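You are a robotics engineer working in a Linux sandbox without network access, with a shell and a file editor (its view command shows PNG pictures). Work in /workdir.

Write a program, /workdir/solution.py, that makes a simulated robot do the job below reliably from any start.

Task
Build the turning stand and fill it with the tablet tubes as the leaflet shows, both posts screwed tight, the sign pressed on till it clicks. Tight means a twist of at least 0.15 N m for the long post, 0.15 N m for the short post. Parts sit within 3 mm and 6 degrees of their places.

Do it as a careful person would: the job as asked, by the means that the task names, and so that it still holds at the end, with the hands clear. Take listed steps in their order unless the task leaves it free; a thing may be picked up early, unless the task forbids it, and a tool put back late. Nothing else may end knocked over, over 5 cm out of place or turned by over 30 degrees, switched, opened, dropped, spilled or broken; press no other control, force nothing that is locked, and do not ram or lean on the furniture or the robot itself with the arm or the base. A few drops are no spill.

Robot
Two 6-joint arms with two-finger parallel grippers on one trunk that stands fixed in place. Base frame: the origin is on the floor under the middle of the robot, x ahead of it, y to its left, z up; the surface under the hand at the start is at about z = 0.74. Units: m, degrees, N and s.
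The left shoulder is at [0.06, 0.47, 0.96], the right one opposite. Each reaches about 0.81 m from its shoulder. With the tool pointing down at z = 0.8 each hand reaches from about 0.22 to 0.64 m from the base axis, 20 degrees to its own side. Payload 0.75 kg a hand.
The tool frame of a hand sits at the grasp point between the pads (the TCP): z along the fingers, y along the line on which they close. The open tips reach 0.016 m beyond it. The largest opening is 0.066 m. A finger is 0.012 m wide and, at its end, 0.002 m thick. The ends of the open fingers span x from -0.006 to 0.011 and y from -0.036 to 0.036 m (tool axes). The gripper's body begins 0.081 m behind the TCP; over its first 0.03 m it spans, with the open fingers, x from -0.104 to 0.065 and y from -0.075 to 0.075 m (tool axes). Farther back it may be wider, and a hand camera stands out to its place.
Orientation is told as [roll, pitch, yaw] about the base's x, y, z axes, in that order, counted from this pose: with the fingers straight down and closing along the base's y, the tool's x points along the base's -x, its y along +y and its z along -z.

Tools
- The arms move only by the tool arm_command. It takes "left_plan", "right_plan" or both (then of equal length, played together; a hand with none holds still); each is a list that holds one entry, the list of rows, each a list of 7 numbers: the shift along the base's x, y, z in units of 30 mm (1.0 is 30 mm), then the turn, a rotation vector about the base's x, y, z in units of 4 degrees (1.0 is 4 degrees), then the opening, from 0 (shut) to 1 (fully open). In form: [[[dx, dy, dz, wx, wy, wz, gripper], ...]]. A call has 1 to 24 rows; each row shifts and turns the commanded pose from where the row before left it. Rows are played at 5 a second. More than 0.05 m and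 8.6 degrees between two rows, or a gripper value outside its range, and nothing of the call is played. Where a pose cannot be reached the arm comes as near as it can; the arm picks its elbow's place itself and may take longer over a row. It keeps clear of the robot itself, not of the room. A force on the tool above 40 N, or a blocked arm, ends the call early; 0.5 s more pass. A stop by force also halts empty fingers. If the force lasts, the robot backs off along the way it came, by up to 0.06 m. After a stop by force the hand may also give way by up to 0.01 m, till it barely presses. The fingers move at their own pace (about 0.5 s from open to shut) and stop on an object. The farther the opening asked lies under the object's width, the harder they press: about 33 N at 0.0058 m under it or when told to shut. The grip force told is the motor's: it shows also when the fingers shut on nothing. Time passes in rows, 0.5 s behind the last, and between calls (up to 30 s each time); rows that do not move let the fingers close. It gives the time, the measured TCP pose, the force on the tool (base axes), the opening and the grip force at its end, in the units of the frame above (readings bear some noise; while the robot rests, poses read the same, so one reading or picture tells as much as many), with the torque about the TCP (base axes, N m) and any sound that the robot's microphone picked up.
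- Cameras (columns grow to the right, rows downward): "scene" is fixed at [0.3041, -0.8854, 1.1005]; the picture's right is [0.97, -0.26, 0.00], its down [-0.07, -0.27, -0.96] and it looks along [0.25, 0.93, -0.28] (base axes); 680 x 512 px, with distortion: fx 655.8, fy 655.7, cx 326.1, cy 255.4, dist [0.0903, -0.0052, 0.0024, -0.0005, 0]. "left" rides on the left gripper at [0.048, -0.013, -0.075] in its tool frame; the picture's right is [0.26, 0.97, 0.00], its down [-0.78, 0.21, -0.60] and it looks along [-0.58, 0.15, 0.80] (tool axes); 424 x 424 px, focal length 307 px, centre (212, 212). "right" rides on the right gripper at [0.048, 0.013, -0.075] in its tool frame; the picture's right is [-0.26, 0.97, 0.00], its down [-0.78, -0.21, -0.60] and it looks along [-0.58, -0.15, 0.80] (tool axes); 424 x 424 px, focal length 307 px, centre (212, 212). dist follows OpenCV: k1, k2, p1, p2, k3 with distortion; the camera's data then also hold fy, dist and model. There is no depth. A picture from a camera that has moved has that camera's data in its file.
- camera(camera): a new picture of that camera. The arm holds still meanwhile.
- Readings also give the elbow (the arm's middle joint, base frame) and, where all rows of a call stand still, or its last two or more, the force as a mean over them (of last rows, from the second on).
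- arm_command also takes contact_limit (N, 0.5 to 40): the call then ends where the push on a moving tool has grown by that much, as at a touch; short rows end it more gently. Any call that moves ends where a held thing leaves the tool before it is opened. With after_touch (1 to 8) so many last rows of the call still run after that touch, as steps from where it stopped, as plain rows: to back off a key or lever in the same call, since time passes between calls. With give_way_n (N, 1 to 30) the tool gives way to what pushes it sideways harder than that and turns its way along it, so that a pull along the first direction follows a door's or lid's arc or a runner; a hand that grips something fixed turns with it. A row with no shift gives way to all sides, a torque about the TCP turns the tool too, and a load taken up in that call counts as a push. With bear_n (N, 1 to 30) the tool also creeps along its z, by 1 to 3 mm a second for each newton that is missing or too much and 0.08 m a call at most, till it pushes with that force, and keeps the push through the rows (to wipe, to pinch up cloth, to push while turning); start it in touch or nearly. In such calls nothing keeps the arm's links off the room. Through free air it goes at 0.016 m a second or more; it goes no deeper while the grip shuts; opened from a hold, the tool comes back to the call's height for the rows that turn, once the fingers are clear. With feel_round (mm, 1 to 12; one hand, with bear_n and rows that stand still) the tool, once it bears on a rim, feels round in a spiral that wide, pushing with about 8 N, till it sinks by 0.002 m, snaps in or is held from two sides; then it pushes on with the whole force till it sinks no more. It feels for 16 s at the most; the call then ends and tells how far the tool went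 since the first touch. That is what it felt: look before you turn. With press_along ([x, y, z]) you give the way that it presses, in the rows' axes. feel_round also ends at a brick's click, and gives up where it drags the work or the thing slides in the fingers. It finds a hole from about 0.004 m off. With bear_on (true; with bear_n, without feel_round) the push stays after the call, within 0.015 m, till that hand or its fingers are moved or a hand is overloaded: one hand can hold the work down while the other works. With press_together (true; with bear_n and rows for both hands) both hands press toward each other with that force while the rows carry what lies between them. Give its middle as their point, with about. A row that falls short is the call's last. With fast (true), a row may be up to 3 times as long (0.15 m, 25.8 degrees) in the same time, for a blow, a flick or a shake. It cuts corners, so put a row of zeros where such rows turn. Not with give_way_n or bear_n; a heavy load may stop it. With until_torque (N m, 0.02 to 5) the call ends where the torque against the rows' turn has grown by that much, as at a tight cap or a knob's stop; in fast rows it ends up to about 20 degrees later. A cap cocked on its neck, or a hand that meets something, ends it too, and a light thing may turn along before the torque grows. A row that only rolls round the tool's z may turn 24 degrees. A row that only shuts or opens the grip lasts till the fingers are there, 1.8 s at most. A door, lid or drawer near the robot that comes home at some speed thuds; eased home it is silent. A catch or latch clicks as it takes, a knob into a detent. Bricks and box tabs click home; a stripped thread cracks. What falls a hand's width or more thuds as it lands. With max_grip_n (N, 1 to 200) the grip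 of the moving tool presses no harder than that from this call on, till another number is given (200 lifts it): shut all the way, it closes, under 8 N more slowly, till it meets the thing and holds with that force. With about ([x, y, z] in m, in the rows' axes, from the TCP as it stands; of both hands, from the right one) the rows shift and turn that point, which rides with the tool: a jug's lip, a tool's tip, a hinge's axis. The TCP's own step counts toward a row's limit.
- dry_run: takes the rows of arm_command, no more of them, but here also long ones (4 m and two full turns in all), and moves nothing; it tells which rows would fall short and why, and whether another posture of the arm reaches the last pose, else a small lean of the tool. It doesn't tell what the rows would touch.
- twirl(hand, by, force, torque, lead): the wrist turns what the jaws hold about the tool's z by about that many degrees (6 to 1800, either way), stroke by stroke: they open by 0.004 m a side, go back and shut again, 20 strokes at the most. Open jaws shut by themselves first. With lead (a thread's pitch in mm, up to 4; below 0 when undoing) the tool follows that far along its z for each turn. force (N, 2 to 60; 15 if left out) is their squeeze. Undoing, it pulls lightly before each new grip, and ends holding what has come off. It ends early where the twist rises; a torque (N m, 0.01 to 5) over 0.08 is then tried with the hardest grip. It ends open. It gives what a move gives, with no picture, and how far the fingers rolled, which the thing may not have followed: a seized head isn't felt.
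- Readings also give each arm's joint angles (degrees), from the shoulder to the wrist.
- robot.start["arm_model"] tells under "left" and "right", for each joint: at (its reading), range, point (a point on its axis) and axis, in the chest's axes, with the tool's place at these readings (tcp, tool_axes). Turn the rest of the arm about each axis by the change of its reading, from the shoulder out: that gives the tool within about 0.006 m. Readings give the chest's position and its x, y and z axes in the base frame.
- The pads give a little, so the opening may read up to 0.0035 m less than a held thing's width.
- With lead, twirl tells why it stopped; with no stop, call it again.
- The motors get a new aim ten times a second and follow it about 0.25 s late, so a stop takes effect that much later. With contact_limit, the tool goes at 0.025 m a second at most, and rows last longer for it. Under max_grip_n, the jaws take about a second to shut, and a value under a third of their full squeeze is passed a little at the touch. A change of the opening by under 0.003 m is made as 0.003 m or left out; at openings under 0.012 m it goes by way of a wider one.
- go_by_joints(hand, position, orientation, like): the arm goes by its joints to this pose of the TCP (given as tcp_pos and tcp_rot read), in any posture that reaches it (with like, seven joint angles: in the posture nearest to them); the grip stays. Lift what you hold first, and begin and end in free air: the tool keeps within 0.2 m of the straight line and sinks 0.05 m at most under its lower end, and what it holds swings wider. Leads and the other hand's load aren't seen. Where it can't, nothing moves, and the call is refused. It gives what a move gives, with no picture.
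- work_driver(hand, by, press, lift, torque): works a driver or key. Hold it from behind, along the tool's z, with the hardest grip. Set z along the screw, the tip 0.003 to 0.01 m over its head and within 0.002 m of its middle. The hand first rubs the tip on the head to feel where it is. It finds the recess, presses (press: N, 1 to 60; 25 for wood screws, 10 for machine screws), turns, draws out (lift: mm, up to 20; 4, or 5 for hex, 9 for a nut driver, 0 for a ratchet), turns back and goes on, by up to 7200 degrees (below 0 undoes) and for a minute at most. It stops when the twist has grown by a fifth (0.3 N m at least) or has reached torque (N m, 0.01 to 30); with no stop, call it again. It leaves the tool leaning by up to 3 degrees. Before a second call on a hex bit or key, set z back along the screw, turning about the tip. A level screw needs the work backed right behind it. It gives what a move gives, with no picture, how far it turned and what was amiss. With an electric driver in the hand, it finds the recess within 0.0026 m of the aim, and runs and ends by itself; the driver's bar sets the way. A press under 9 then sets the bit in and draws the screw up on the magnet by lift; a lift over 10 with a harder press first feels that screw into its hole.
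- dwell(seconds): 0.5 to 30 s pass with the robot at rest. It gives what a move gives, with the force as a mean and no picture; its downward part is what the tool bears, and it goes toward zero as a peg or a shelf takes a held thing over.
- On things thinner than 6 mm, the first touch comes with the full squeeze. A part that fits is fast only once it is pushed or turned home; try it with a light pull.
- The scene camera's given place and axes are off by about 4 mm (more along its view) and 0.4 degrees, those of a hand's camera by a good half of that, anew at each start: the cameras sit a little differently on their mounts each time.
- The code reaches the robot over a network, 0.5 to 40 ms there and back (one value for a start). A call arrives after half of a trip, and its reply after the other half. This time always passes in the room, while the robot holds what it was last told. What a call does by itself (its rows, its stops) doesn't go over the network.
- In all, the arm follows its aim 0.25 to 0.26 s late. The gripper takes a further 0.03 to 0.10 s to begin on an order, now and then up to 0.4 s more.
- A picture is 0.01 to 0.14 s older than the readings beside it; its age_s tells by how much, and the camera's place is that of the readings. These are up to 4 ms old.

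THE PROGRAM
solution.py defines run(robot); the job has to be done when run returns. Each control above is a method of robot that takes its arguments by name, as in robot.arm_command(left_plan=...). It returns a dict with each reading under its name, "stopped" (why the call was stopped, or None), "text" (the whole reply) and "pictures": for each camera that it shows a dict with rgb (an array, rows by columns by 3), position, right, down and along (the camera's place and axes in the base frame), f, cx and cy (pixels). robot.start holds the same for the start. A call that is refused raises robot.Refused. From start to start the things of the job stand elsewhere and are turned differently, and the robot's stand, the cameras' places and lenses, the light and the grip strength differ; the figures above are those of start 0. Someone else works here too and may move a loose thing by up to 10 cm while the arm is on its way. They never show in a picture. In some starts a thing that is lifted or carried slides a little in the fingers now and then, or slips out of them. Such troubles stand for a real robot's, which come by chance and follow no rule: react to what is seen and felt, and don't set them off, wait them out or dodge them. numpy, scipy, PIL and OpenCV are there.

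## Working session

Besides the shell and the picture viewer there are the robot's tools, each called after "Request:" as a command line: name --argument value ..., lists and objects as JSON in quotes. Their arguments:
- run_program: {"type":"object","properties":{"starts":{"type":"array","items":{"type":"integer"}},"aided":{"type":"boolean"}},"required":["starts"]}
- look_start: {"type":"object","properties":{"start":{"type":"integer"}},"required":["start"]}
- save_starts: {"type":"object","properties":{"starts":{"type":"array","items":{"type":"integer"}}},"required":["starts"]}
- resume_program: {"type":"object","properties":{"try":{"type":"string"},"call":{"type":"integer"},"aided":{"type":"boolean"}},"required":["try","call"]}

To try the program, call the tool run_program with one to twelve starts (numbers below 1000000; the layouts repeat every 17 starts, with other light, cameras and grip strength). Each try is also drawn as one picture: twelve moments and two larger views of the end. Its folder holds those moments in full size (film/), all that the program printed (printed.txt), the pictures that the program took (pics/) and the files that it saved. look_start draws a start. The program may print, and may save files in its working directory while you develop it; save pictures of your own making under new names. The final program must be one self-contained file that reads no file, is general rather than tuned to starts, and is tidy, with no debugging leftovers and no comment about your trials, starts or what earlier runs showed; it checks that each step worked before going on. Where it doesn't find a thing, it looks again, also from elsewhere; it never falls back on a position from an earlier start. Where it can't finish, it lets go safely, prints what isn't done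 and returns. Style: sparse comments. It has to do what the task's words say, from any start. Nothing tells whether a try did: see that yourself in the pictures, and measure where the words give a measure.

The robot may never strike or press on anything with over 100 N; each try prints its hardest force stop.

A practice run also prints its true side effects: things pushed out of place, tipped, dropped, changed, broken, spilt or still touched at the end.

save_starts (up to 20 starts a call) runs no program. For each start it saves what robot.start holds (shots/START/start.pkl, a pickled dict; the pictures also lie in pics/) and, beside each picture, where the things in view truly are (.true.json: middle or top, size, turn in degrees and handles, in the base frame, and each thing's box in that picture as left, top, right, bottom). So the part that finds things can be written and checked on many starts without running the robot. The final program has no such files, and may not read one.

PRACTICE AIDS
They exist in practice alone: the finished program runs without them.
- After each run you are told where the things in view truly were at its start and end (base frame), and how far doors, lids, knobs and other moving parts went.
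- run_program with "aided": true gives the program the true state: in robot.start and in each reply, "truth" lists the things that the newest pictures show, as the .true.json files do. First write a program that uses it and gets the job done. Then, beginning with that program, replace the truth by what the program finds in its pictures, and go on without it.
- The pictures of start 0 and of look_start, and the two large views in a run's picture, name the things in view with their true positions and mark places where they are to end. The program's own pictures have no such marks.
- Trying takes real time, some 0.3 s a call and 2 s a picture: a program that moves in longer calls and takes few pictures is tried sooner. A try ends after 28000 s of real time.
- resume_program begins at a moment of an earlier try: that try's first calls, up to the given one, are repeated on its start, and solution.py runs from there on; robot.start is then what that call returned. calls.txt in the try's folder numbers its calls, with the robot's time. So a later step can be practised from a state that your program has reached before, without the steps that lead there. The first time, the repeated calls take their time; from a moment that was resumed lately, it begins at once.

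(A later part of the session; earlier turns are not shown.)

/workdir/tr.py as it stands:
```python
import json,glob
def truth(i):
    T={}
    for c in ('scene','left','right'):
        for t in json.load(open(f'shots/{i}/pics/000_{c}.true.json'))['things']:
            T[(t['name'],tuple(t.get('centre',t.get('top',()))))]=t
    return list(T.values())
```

View /workdir/v/lay.png

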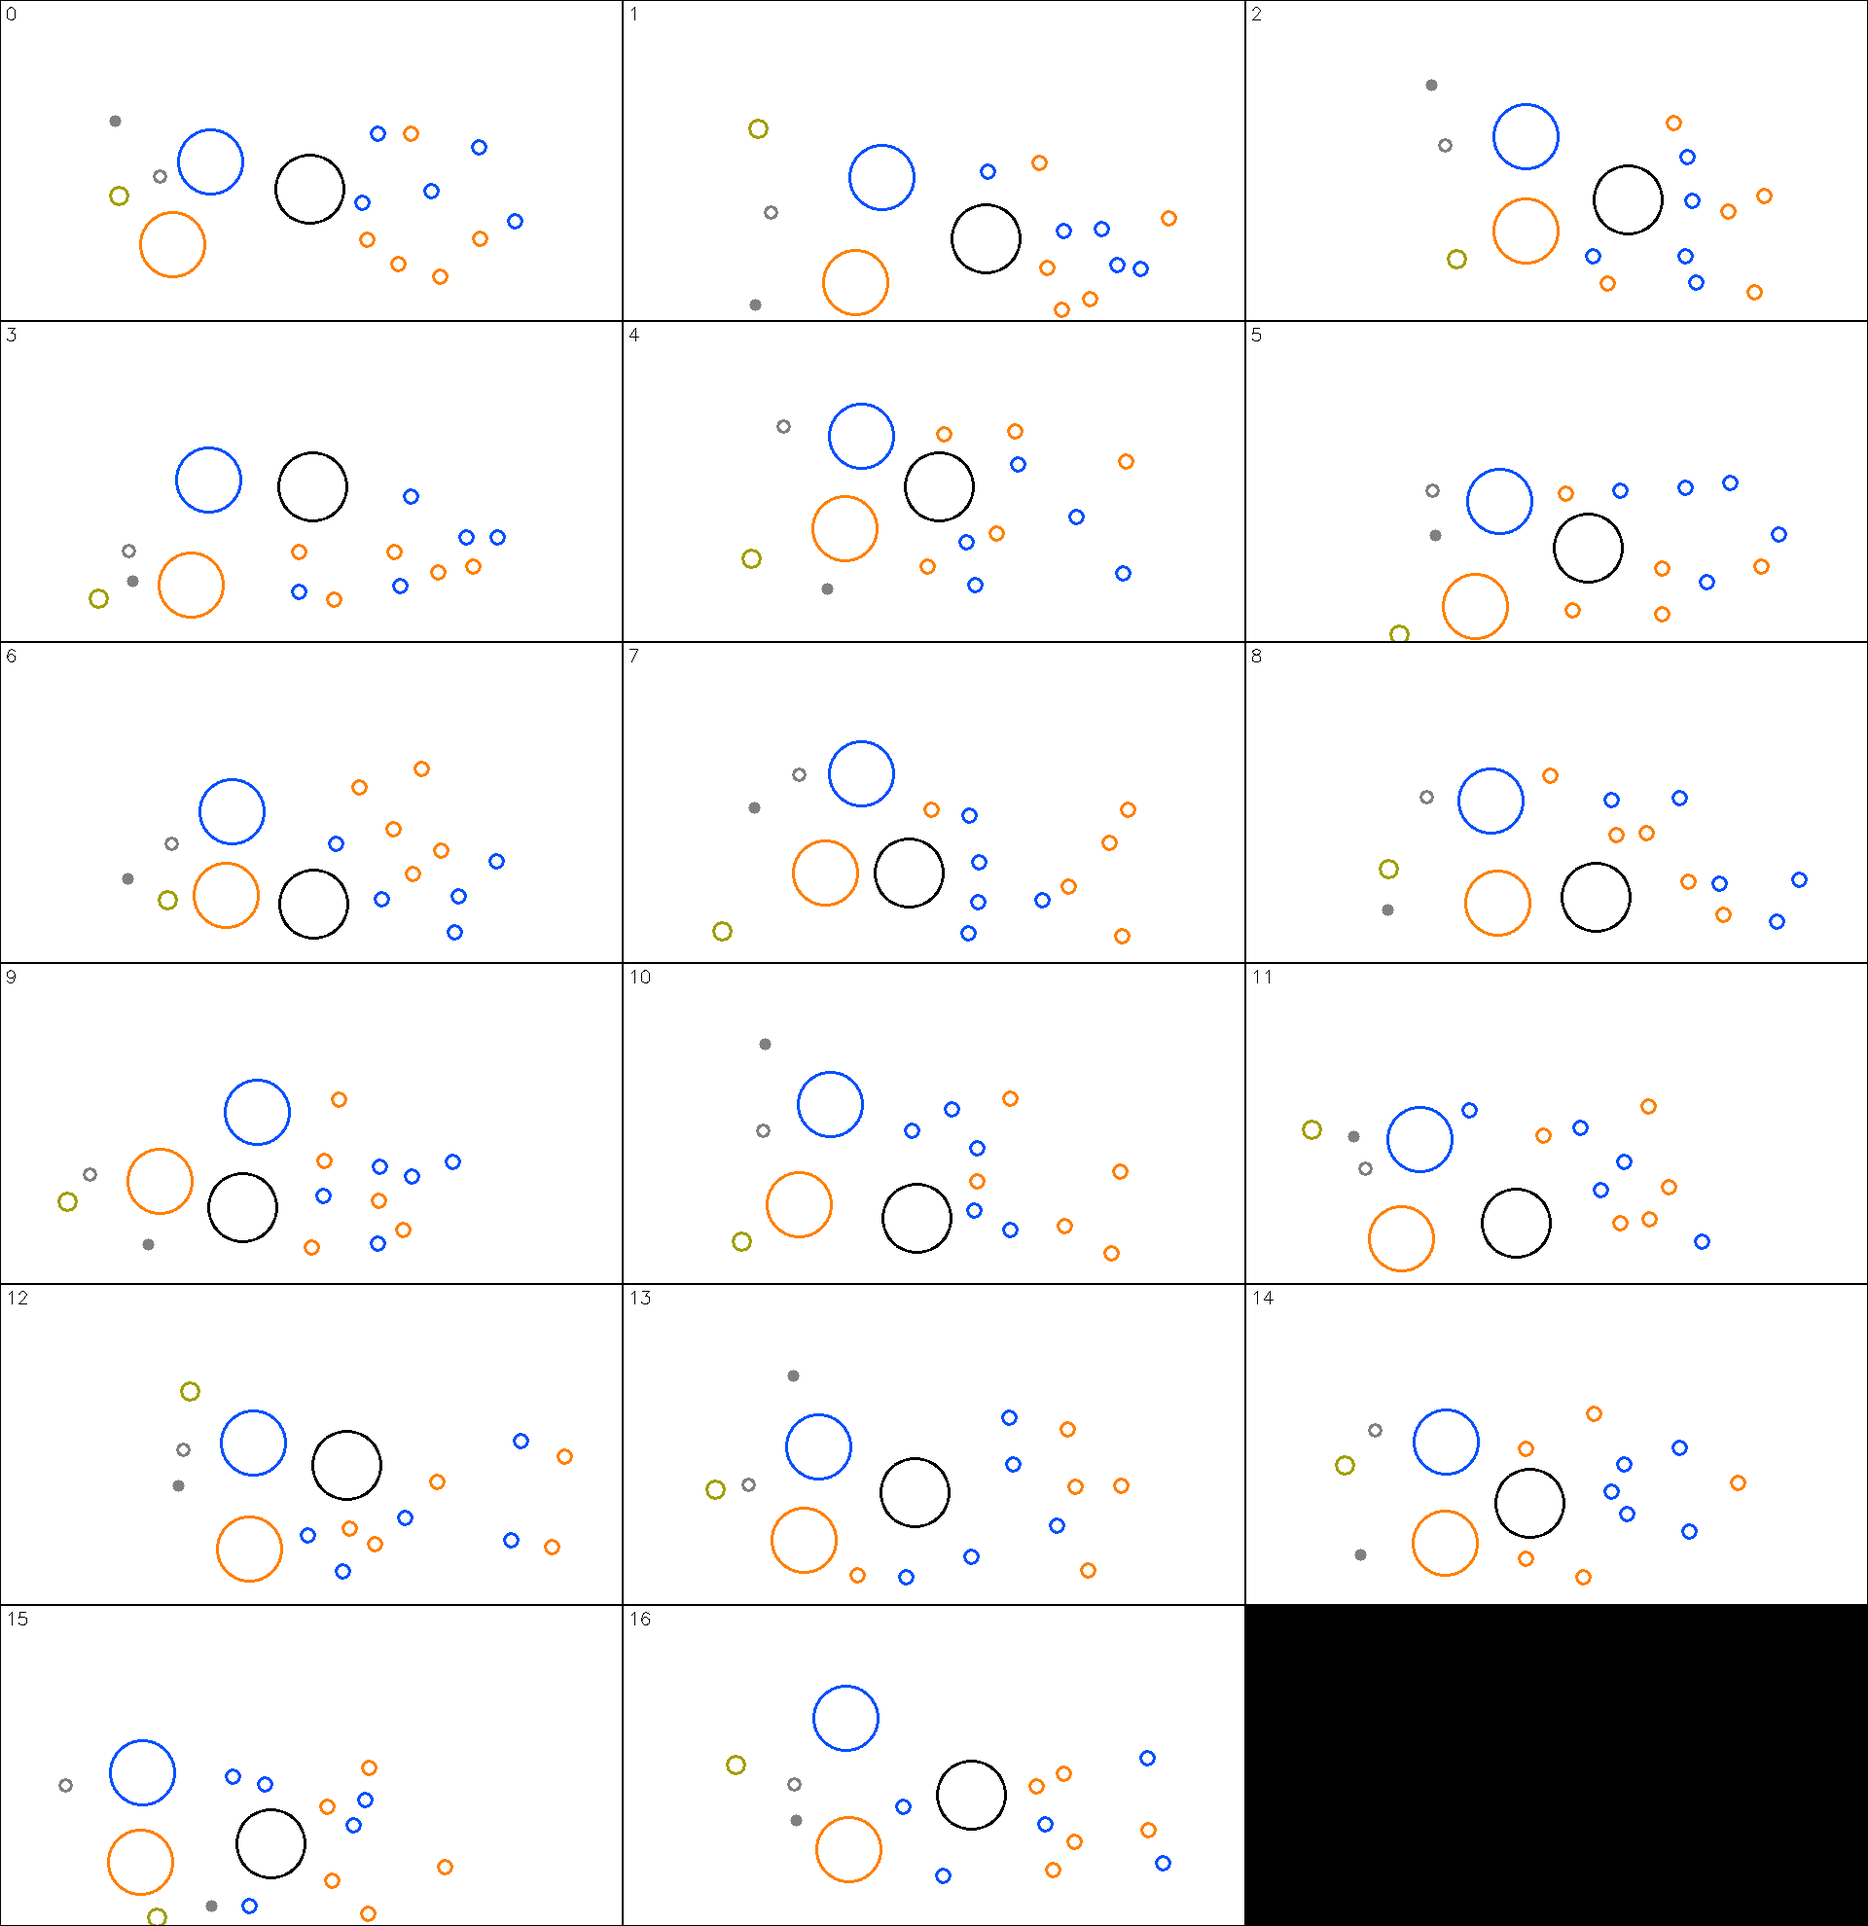

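Request:
look_start --start 6

```text
t: 0.0
left_tcp_pos: [0.2845, 0.0532, 1.0381]
left_tcp_rot: [1.2, 0.6, -0.2]
left_contact_force: [0.0, 0.6, -0.4]
left_torque: [-0.02, -0.03, -0.01]
left_width: 0.066
left_gripper_force: 0.2
left_joint angles: [61.7, 24.7, 0.0, 59.6, 0.0, 97.1, 61.4]
left_elbow: [0.1449, 0.312, 1.2079]
right_tcp_pos: [0.3937, -0.3286, 1.0209]
right_tcp_rot: [-0.4, 1.1, 0.2]
right_contact_force: [0.1, -0.9, 0.1]
right_torque: [0.04, -0.01, -0.04]
right_width: 0.066
right_gripper_force: 0.2
right_joint angles: [22.9, 1.8, 0.0, 95.4, 0.1, 84.0, 22.6]
right_elbow: [0.1232, -0.443, 1.2579]
chest position: [-0.0002, -0.0001, 0.9601]
chest axes: [[1.0, 0.0, 0.0], [0.0, 1.0, 0.0], [0.0, 0.0, 1.0]]
pictures: runs/002_start6/pics/000_scene.png, runs/002_start6/pics/000_right.png, runs/002_start6/pics/000_left.png
```

View /workdir/runs/002_start6/pics/000_scene.png

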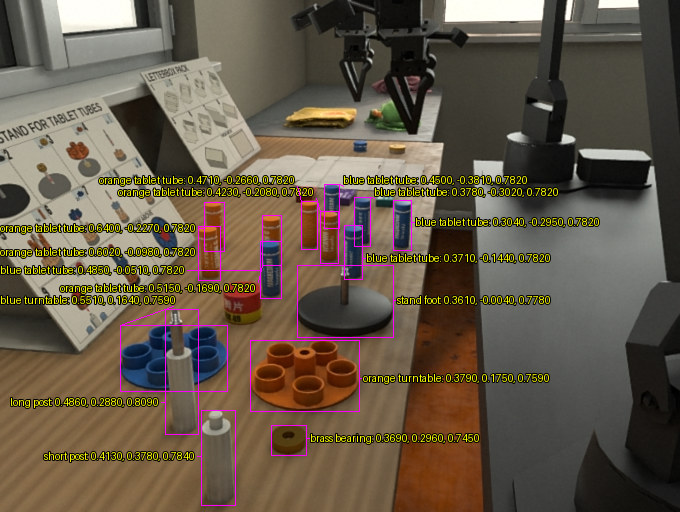

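```bash
cd /workdir; python3 -c "
import cv2,numpy as np
ims=[cv2.imread(f'shots/{i}/pics/000_{c}.png') for i in (1,3,5,8,9,11,13,16) for c in ('right','left')]
cv2.imwrite(f'v/h.png',np.vstack([np.hstack(ims[r*4:r*4+4]) for r in range(4)]))
"; cat shots/6/pics/000_left.true.json; ls -R runs
```

```text
{"time_s": 0.0, "things": [{"name": "stand foot", "centre": [0.361, -0.004, 0.778], "size": [0.14, 0.14, 0.077], "yaw": -18.0, "tilt": 0, "foot_top_z": [0.74, 0.817], "box": [108, 58, 224, 176]}, {"name": "brass bearing", "centre": [0.369, 0.296, 0.745], "size": [0.036, 0.036, 0.01], "yaw": -59.0, "tilt": 0, "foot_top_z": [0.74, 0.75], "box": [369, 180, 399, 201]}, {"name": "orange turntable", "centre": [0.379, 0.175, 0.759], "size": [0.132, 0.132, 0.037], "yaw": -90.0, "tilt": 0, "foot_top_z": [0.74, 0.777], "box": [246, 124, 349, 220]}, {"name": "orange tablet tube", "centre": [0.602, -0.098, 0.782], "size": [0.029, 0.029, 0.085], "yaw": -99.0, "tilt": 0, "foot_top_z": [0.74, 0.825], "box": [46, 237, 90, 290]}, {"name": "orange tablet tube", "centre": [0.64, -0.227, 0.782], "size": [0.029, 0.029, 0.085], "yaw": -24.0, "tilt": 0, "foot_top_z": [0.74, 0.825]}, {"name": "orange tablet tube", "centre": [0.423, -0.208, 0.782], "size": [0.029, 0.029, 0.085], "yaw": 168.0, "tilt": 0, "foot_top_z": [0.74, 0.825]}, {"name": "orange tablet tube", "centre": [0.471, -0.266, 0.782], "size": [0.029, 0.029, 0.085], "yaw": 60.0, "tilt": 0, "foot_top_z": [0.74, 0.825]}, {"name": "orange tablet tube", "centre": [0.515, -0.169, 0.782], "size": [0.029, 0.029, 0.085], "yaw": 162.0, "tilt": 0, "foot_top_z": [0.74, 0.825]}, {"name": "blue turntable", "centre": [0.551, 0.164, 0.759], "size": [0.132, 0.132, 0.037], "yaw": -102.0, "tilt": 0, "foot_top_z": [0.74, 0.777], "box": [204, 230, 286, 299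]}, {"name": "blue tablet tube", "centre": [0.304, -0.295, 0.782], "size": [0.029, 0.029, 0.085], "yaw": 149.0, "tilt": 0, "foot_top_z": [0.74, 0.825]}, {"name": "blue tablet tube", "centre": [0.371, -0.144, 0.782], "size": [0.029, 0.029, 0.085], "yaw": 134.0, "tilt": 0, "foot_top_z": [0.74, 0.825], "box": [0, 81, 65, 114]}, {"name": "blue tablet tube", "centre": [0.378, -0.302, 0.782], "size": [0.029, 0.029, 0.085], "yaw": -106.0, "tilt": 0, "foot_top_z": [0.74, 0.825]}, {"name": "blue tablet tube", "centre": [0.45, -0.381, 0.782], "size": [0.029, 0.029, 0.085], "yaw": -169.0, "tilt": 0, "foot_top_z": [0.74, 0.825]}, {"name": "blue tablet tube", "centre": [0.485, -0.051, 0.782], "size": [0.029, 0.029, 0.085], "yaw": -164.0, "tilt": 0, "foot_top_z": [0.74, 0.825], "box": [85, 184, 128, 236]}, {"name": "long post", "centre": [0.486, 0.288, 0.809], "size": [0.025, 0.025, 0.139], "yaw": -61.0, "tilt": 0, "foot_top_z": [0.74, 0.879]}, {"name": "short post", "centre": [0.413, 0.378, 0.784], "size": [0.025, 0.025, 0.089], "yaw": -53.0, "tilt": 0, "foot_top_z": [0.74, 0.829]}]}runs:
002_start6

runs/002_start6:
pics

runs/002_start6/pics:
000_left.json
000_left.png
000_right.json
000_right.png
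000_scene.json
000_scene.png
```

View /workdir/v/h.png

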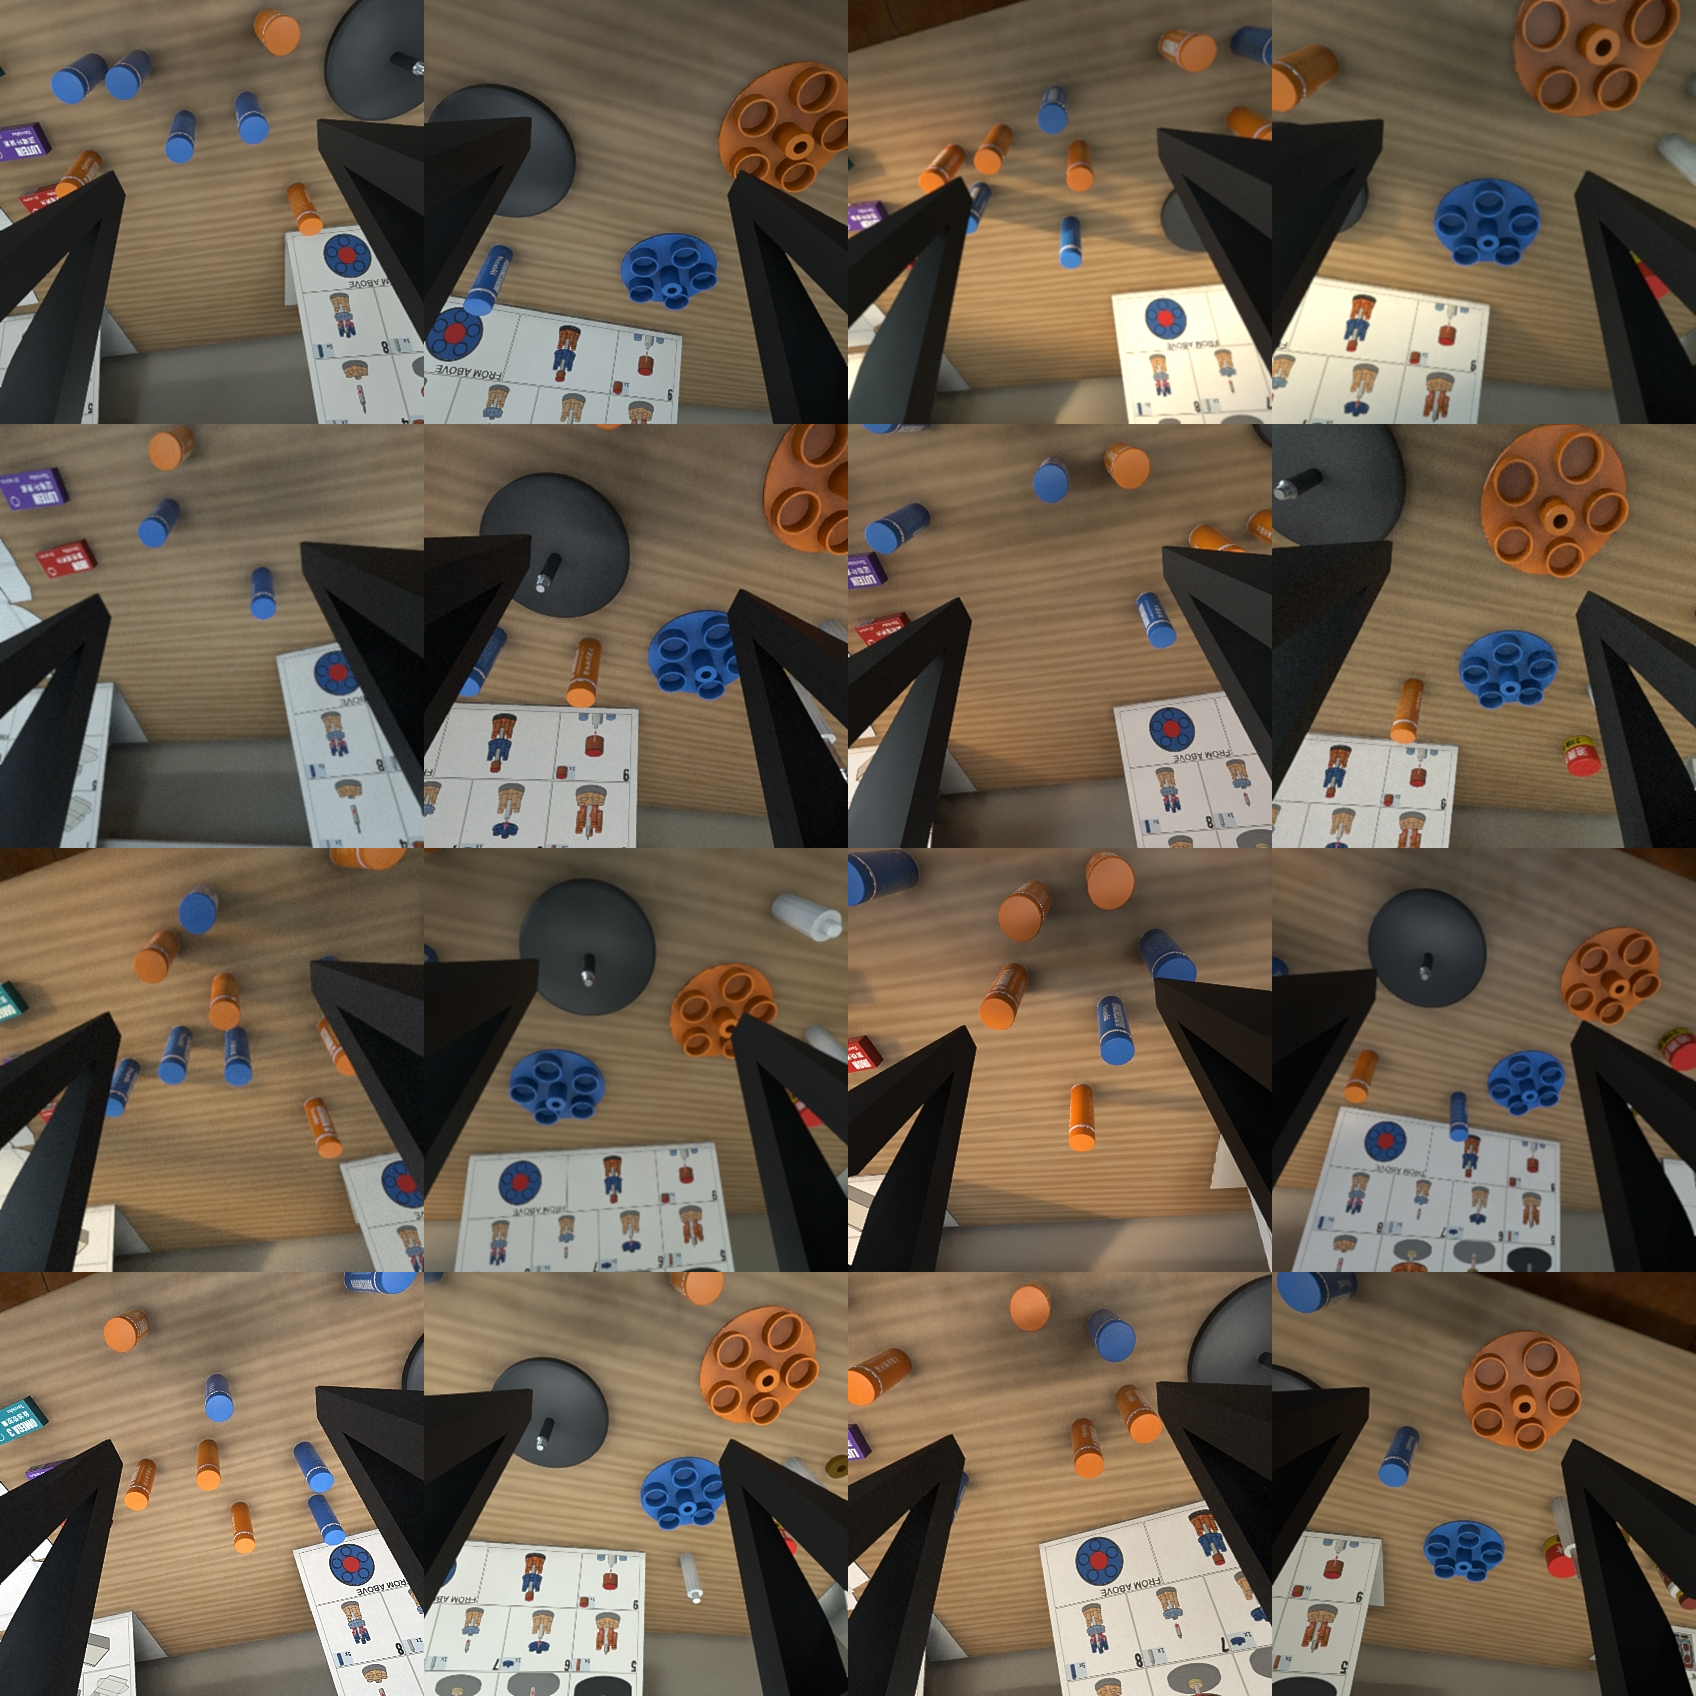

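```bash
cd /workdir; cat > solution.py <<'E'
import numpy as np, time, os, sys, pickle
def run(robot):
    print(os.getcwd(), os.listdir('.'), os.path.exists('/workdir/tr.py'), os.cpu_count(), [a for a in dir(robot) if a[0]!='_'])
    def show(tag,r,t0):
        print(tag,'real %.2f'%(time.time()-t0),'t',r['t'],r['left_tcp_pos'],r['left_tcp_rot'],r['left_contact_force'],r['left_torque'],r['left_joint angles'],r['stopped'],list(r['pictures']))
    def cmd(tag,rows,**k):
        t0=time.time(); r=robot.arm_command(left_plan=[rows],**k); show(tag,r,t0); return r
    show('start',robot.start,time.time())
    r=cmd('zero',[[0,0,0,0,0,0,1]])
    print(r['text']); print(list(r))
    cmd('zero',[[0,0,0,0,0,0,1]])
    cmd('zero',[[0,0,0,0,0,0,1]])
    cmd('y+150',[[0,1,0,0,0,0,1]]*5)
    cmd('zero',[[0,0,0,0,0,0,1]])
    cmd('zero',[[0,0,0,0,0,0,1]]*5)
    cmd('x+150',[[1,0,0,0,0,0,1]]*5)
    cmd('zero',[[0,0,0,0,0,0,1]])
    for ax in range(3):
        for s in (1,-1):
            for k in range(8):
                row=[0,0,0,0,0,0,1]; row[ax]=s/30*1.5
                cmd('ax%d %+d*1.5mm'%(ax,s),[row])
    for ax in range(3,6):
        for s in (1,-1):
            for k in range(5):
                row=[0,0,0,0,0,0,1]; row[ax]=s/4
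                cmd('ax%d %+d deg'%(ax,s),[row])
    t0=time.time(); r=robot.camera(camera='left'); print(r['text'], list(r), time.time()-t0)
    t0=time.time(); r=robot.camera(camera='scene'); print(time.time()-t0)
    t0=time.time(); r=robot.dry_run(left_plan=[[[10,0,0,0,0,0,1]]]); print(r, time.time()-t0)
    t0=time.time(); r=robot.dwell(seconds=1); print(r['text'], time.time()-t0)
    t0=time.time(); r=robot.go_by_joints(hand='left',position=[0.4,0.3,1.0],orientation=[0,-30,-20]); print(r['text'], time.time()-t0)
    cmd('zero',[[0,0,0,0,0,0,1]])
    cmd('long',[[0,0.1,0,0,0,0,0.5]]*24)
    r=robot.camera(camera='left')
    cmd('shut',[[0,0,0,0,0,0,0]])
    r=robot.camera(camera='left')
E
```

```text
(no output)
```

Request:
run_program --starts '[0]' --aided true

```text
start 0: the program ran to its end; ended at 77 s after 96 calls; force stops 0; side effects: none; picture: runs/003_start0/film.png
truly, at the start (base frame, m): stand foot middle [0.512, 0.004, 0.778], turned -90.0 degrees; brass bearing middle [0.497, 0.395, 0.745], turned -158.0 degrees; orange turntable middle [0.398, 0.285, 0.759], turned 85.0 degrees; orange tablet tube middle [0.625, -0.204, 0.782], turned 158.0 degrees; orange tablet tube middle [0.358, -0.178, 0.782], turned 165.0 degrees; orange tablet tube middle [0.41, -0.347, 0.782], turned -58.0 degrees; orange tablet tube middle [0.408, -0.115, 0.782], turned -83.0 degrees; orange tablet tube middle [0.331, -0.265, 0.782], turned 0.0 degrees; blue turntable middle [0.568, 0.207, 0.759], turned 90.0 degrees; blue tablet tube middle [0.508, -0.246, 0.782], turned 18.0 degrees; blue tablet tube middle [0.483, -0.105, 0.782], turned 172.0 degrees; blue tablet tube middle [0.625, -0.137, 0.782], turned 23.0 degrees; blue tablet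 tube middle [0.598, -0.345, 0.782], turned 9.0 degrees; blue tablet tube middle [0.446, -0.418, 0.782], turned -82.0 degrees; long post middle [0.537, 0.311, 0.809], turned -123.0 degrees; short post middle [0.652, 0.403, 0.784], turned 75.0 degrees
truly, at the end (base frame, m): stand foot middle [0.512, 0.004, 0.778], turned -90.0 degrees; brass bearing middle [0.497, 0.395, 0.745], turned -158.0 degrees; orange turntable middle [0.398, 0.285, 0.759], turned 85.0 degrees; orange tablet tube middle [0.625, -0.204, 0.782], turned 158.0 degrees; orange tablet tube middle [0.358, -0.178, 0.782], turned 165.0 degrees; orange tablet tube middle [0.41, -0.347, 0.782], turned -58.0 degrees; orange tablet tube middle [0.408, -0.115, 0.782], turned -83.0 degrees; orange tablet tube middle [0.331, -0.265, 0.782], turned 0.0 degrees; blue turntable middle [0.568, 0.207, 0.759], turned 90.0 degrees; blue tablet tube middle [0.508, -0.246, 0.782], turned 18.0 degrees; blue tablet tube middle [0.483, -0.105, 0.782], turned 172.0 degrees; blue tablet tube middle [0.625, -0.137, 0.782], turned 23.0 degrees; blue tablet tube middle [0.598, -0.345, 0.782], turned 9.0 degrees; blue tablet tube middle [0.446, -0.418, 0.782], turned -82.0 degrees; long post middle [0.537, 0.311, 0.809], turned -123.0 degrees; short post middle [0.652, 0.403, 0.784], turned 75.0 degrees
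0.782], 'size': [0.029, 0.029, 0.085], 'yaw': 9.0, 'tilt': 0, 'foot_top_z': [0.74, 0.825]}, {'name': 'blue tablet tube', 'centre': [0.446, -0.418, 0.782], 'size': [0.029, 0.029, 0.085], 'yaw': -82.0, 'tilt': 0, 'foot_top_z': [0.74, 0.825]}, {'name': 'long post', 'centre': [0.537, 0.311, 0.809], 'size': [0.025, 0.025, 0.139], 'yaw': -123.0, 'tilt': 0, 'foot_top_z': [0.74, 0.879]}, {'name': 'short post', 'centre': [0.652, 0.403, 0.784], 'size': [0.025, 0.025, 0.089], 'yaw': 75.0, 'tilt': 0, 'foot_top_z': [0.74, 0.829]}], 'pictures': {}} 0.24119877815246582
t: 68.4
left_tcp_pos: [0.4338, 0.2153, 1.0508]
left_tcp_rot: [1.2, 1.7, 0.3]
left_contact_force: [0.5, -1.5, -1.7]
left_mean force: [1.15, -0.57, -1.4]
left_torque: [-0.04, 0.0, 0.08]
left_width: 0.0659
left_gripper_force: 0.0
left_joint angles: [34.3, 20.6, 0.0, 63.5, 0.0, 98.0, 34.5]
left_elbow: [0.1932, 0.3789, 1.2199]
right_tcp_pos: [0.3123, -0.1658, 1.0417]
right_tcp_rot: [-1.0, 0.8, 0.3]
right_contact_force: [-0.6, 0.9, -0.3]
right_mean force: [0.01, -0.02, -0.01]
right_torque: [0.07, 0.0, 0.04]
right_width: 0.0659
right_gripper_force: 0.2
right_joint angles: [50.3, 7.8, 0.0, 83.6, 0.0, 89.9, 50.0]
right_elbow: [0.124, -0.393, 1.2489]
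chest position: [0.0002, -0.0002, 0.96]
chest axes: [[1.0, 0.0, 0.0], [0.0, 1.0, 0.0], [0.0, 0.0, 1.0]] 1.277524471282959
t: 70.3
left_tcp_pos: [0.3987, 0.2984, 0.9917]
left_tcp_rot: [0.3, -28.4, -20.3]
left_contact_force: [4.6, -4.5, 1.8]
left_torque: [0.07, 0.1, 0.1]
left_width: 0.0659
left_gripper_force: 0.1
left_joint angles: [29.2, -10.8, 0.0, 119.9, -6.6, 43.1, 12.7]
left_elbow: [0.0621, 0.469, 1.2663]
right_tcp_pos: [0.3123, -0.1658, 1.0417]
right_tcp_rot: [-1.0, 0.8, 0.3]
right_contact_force: [-0.6, 1.0, 0.3]
right_torque: [0.02, -0.04, 0.01]
right_width: 0.0659
right_gripper_force: 0.1
right_joint angles: [50.3, 7.8, 0.0, 83.6, 0.0, 89.9, 50.0]
right_elbow: [0.124, -0.393, 1.2489]
chest position: [0.0002, -0.0002, 0.96]
chest axes: [[1.0, 0.0, 0.0], [0.0, 1.0, 0.0], [0.0, 0.0, 1.0]] 1.251312017440796
zero real 0.54 t 71.0 [0.3987, 0.2987, 0.9916] [0.3, -28.4, -20.3] [6.0, -4.8, 0.2] [0.06, 0.09, 0.07] [29.2, -10.8, 0.0, 120.0, -6.6, 43.0, 12.6] None []
long real 3.63 t 76.4 [0.3994, 0.3702, 0.9929] [-0.3, -28.8, -20.1] [5.6, -3.3, 0.2] [0.01, -0.11, 0.08] [14.8, -16.1, 0.0, 124.9, 4.2, 42.6, -7.8] None []
shut real 0.66 t 77.3 [0.3989, 0.3706, 0.9929] [-0.2, -28.7, -20.2] [7.0, -2.1, 0.1] [-0.03, -0.12, -0.05] [14.8, -16.2, 0.0, 125.0, 4.1, 42.8, -7.8] None []
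```

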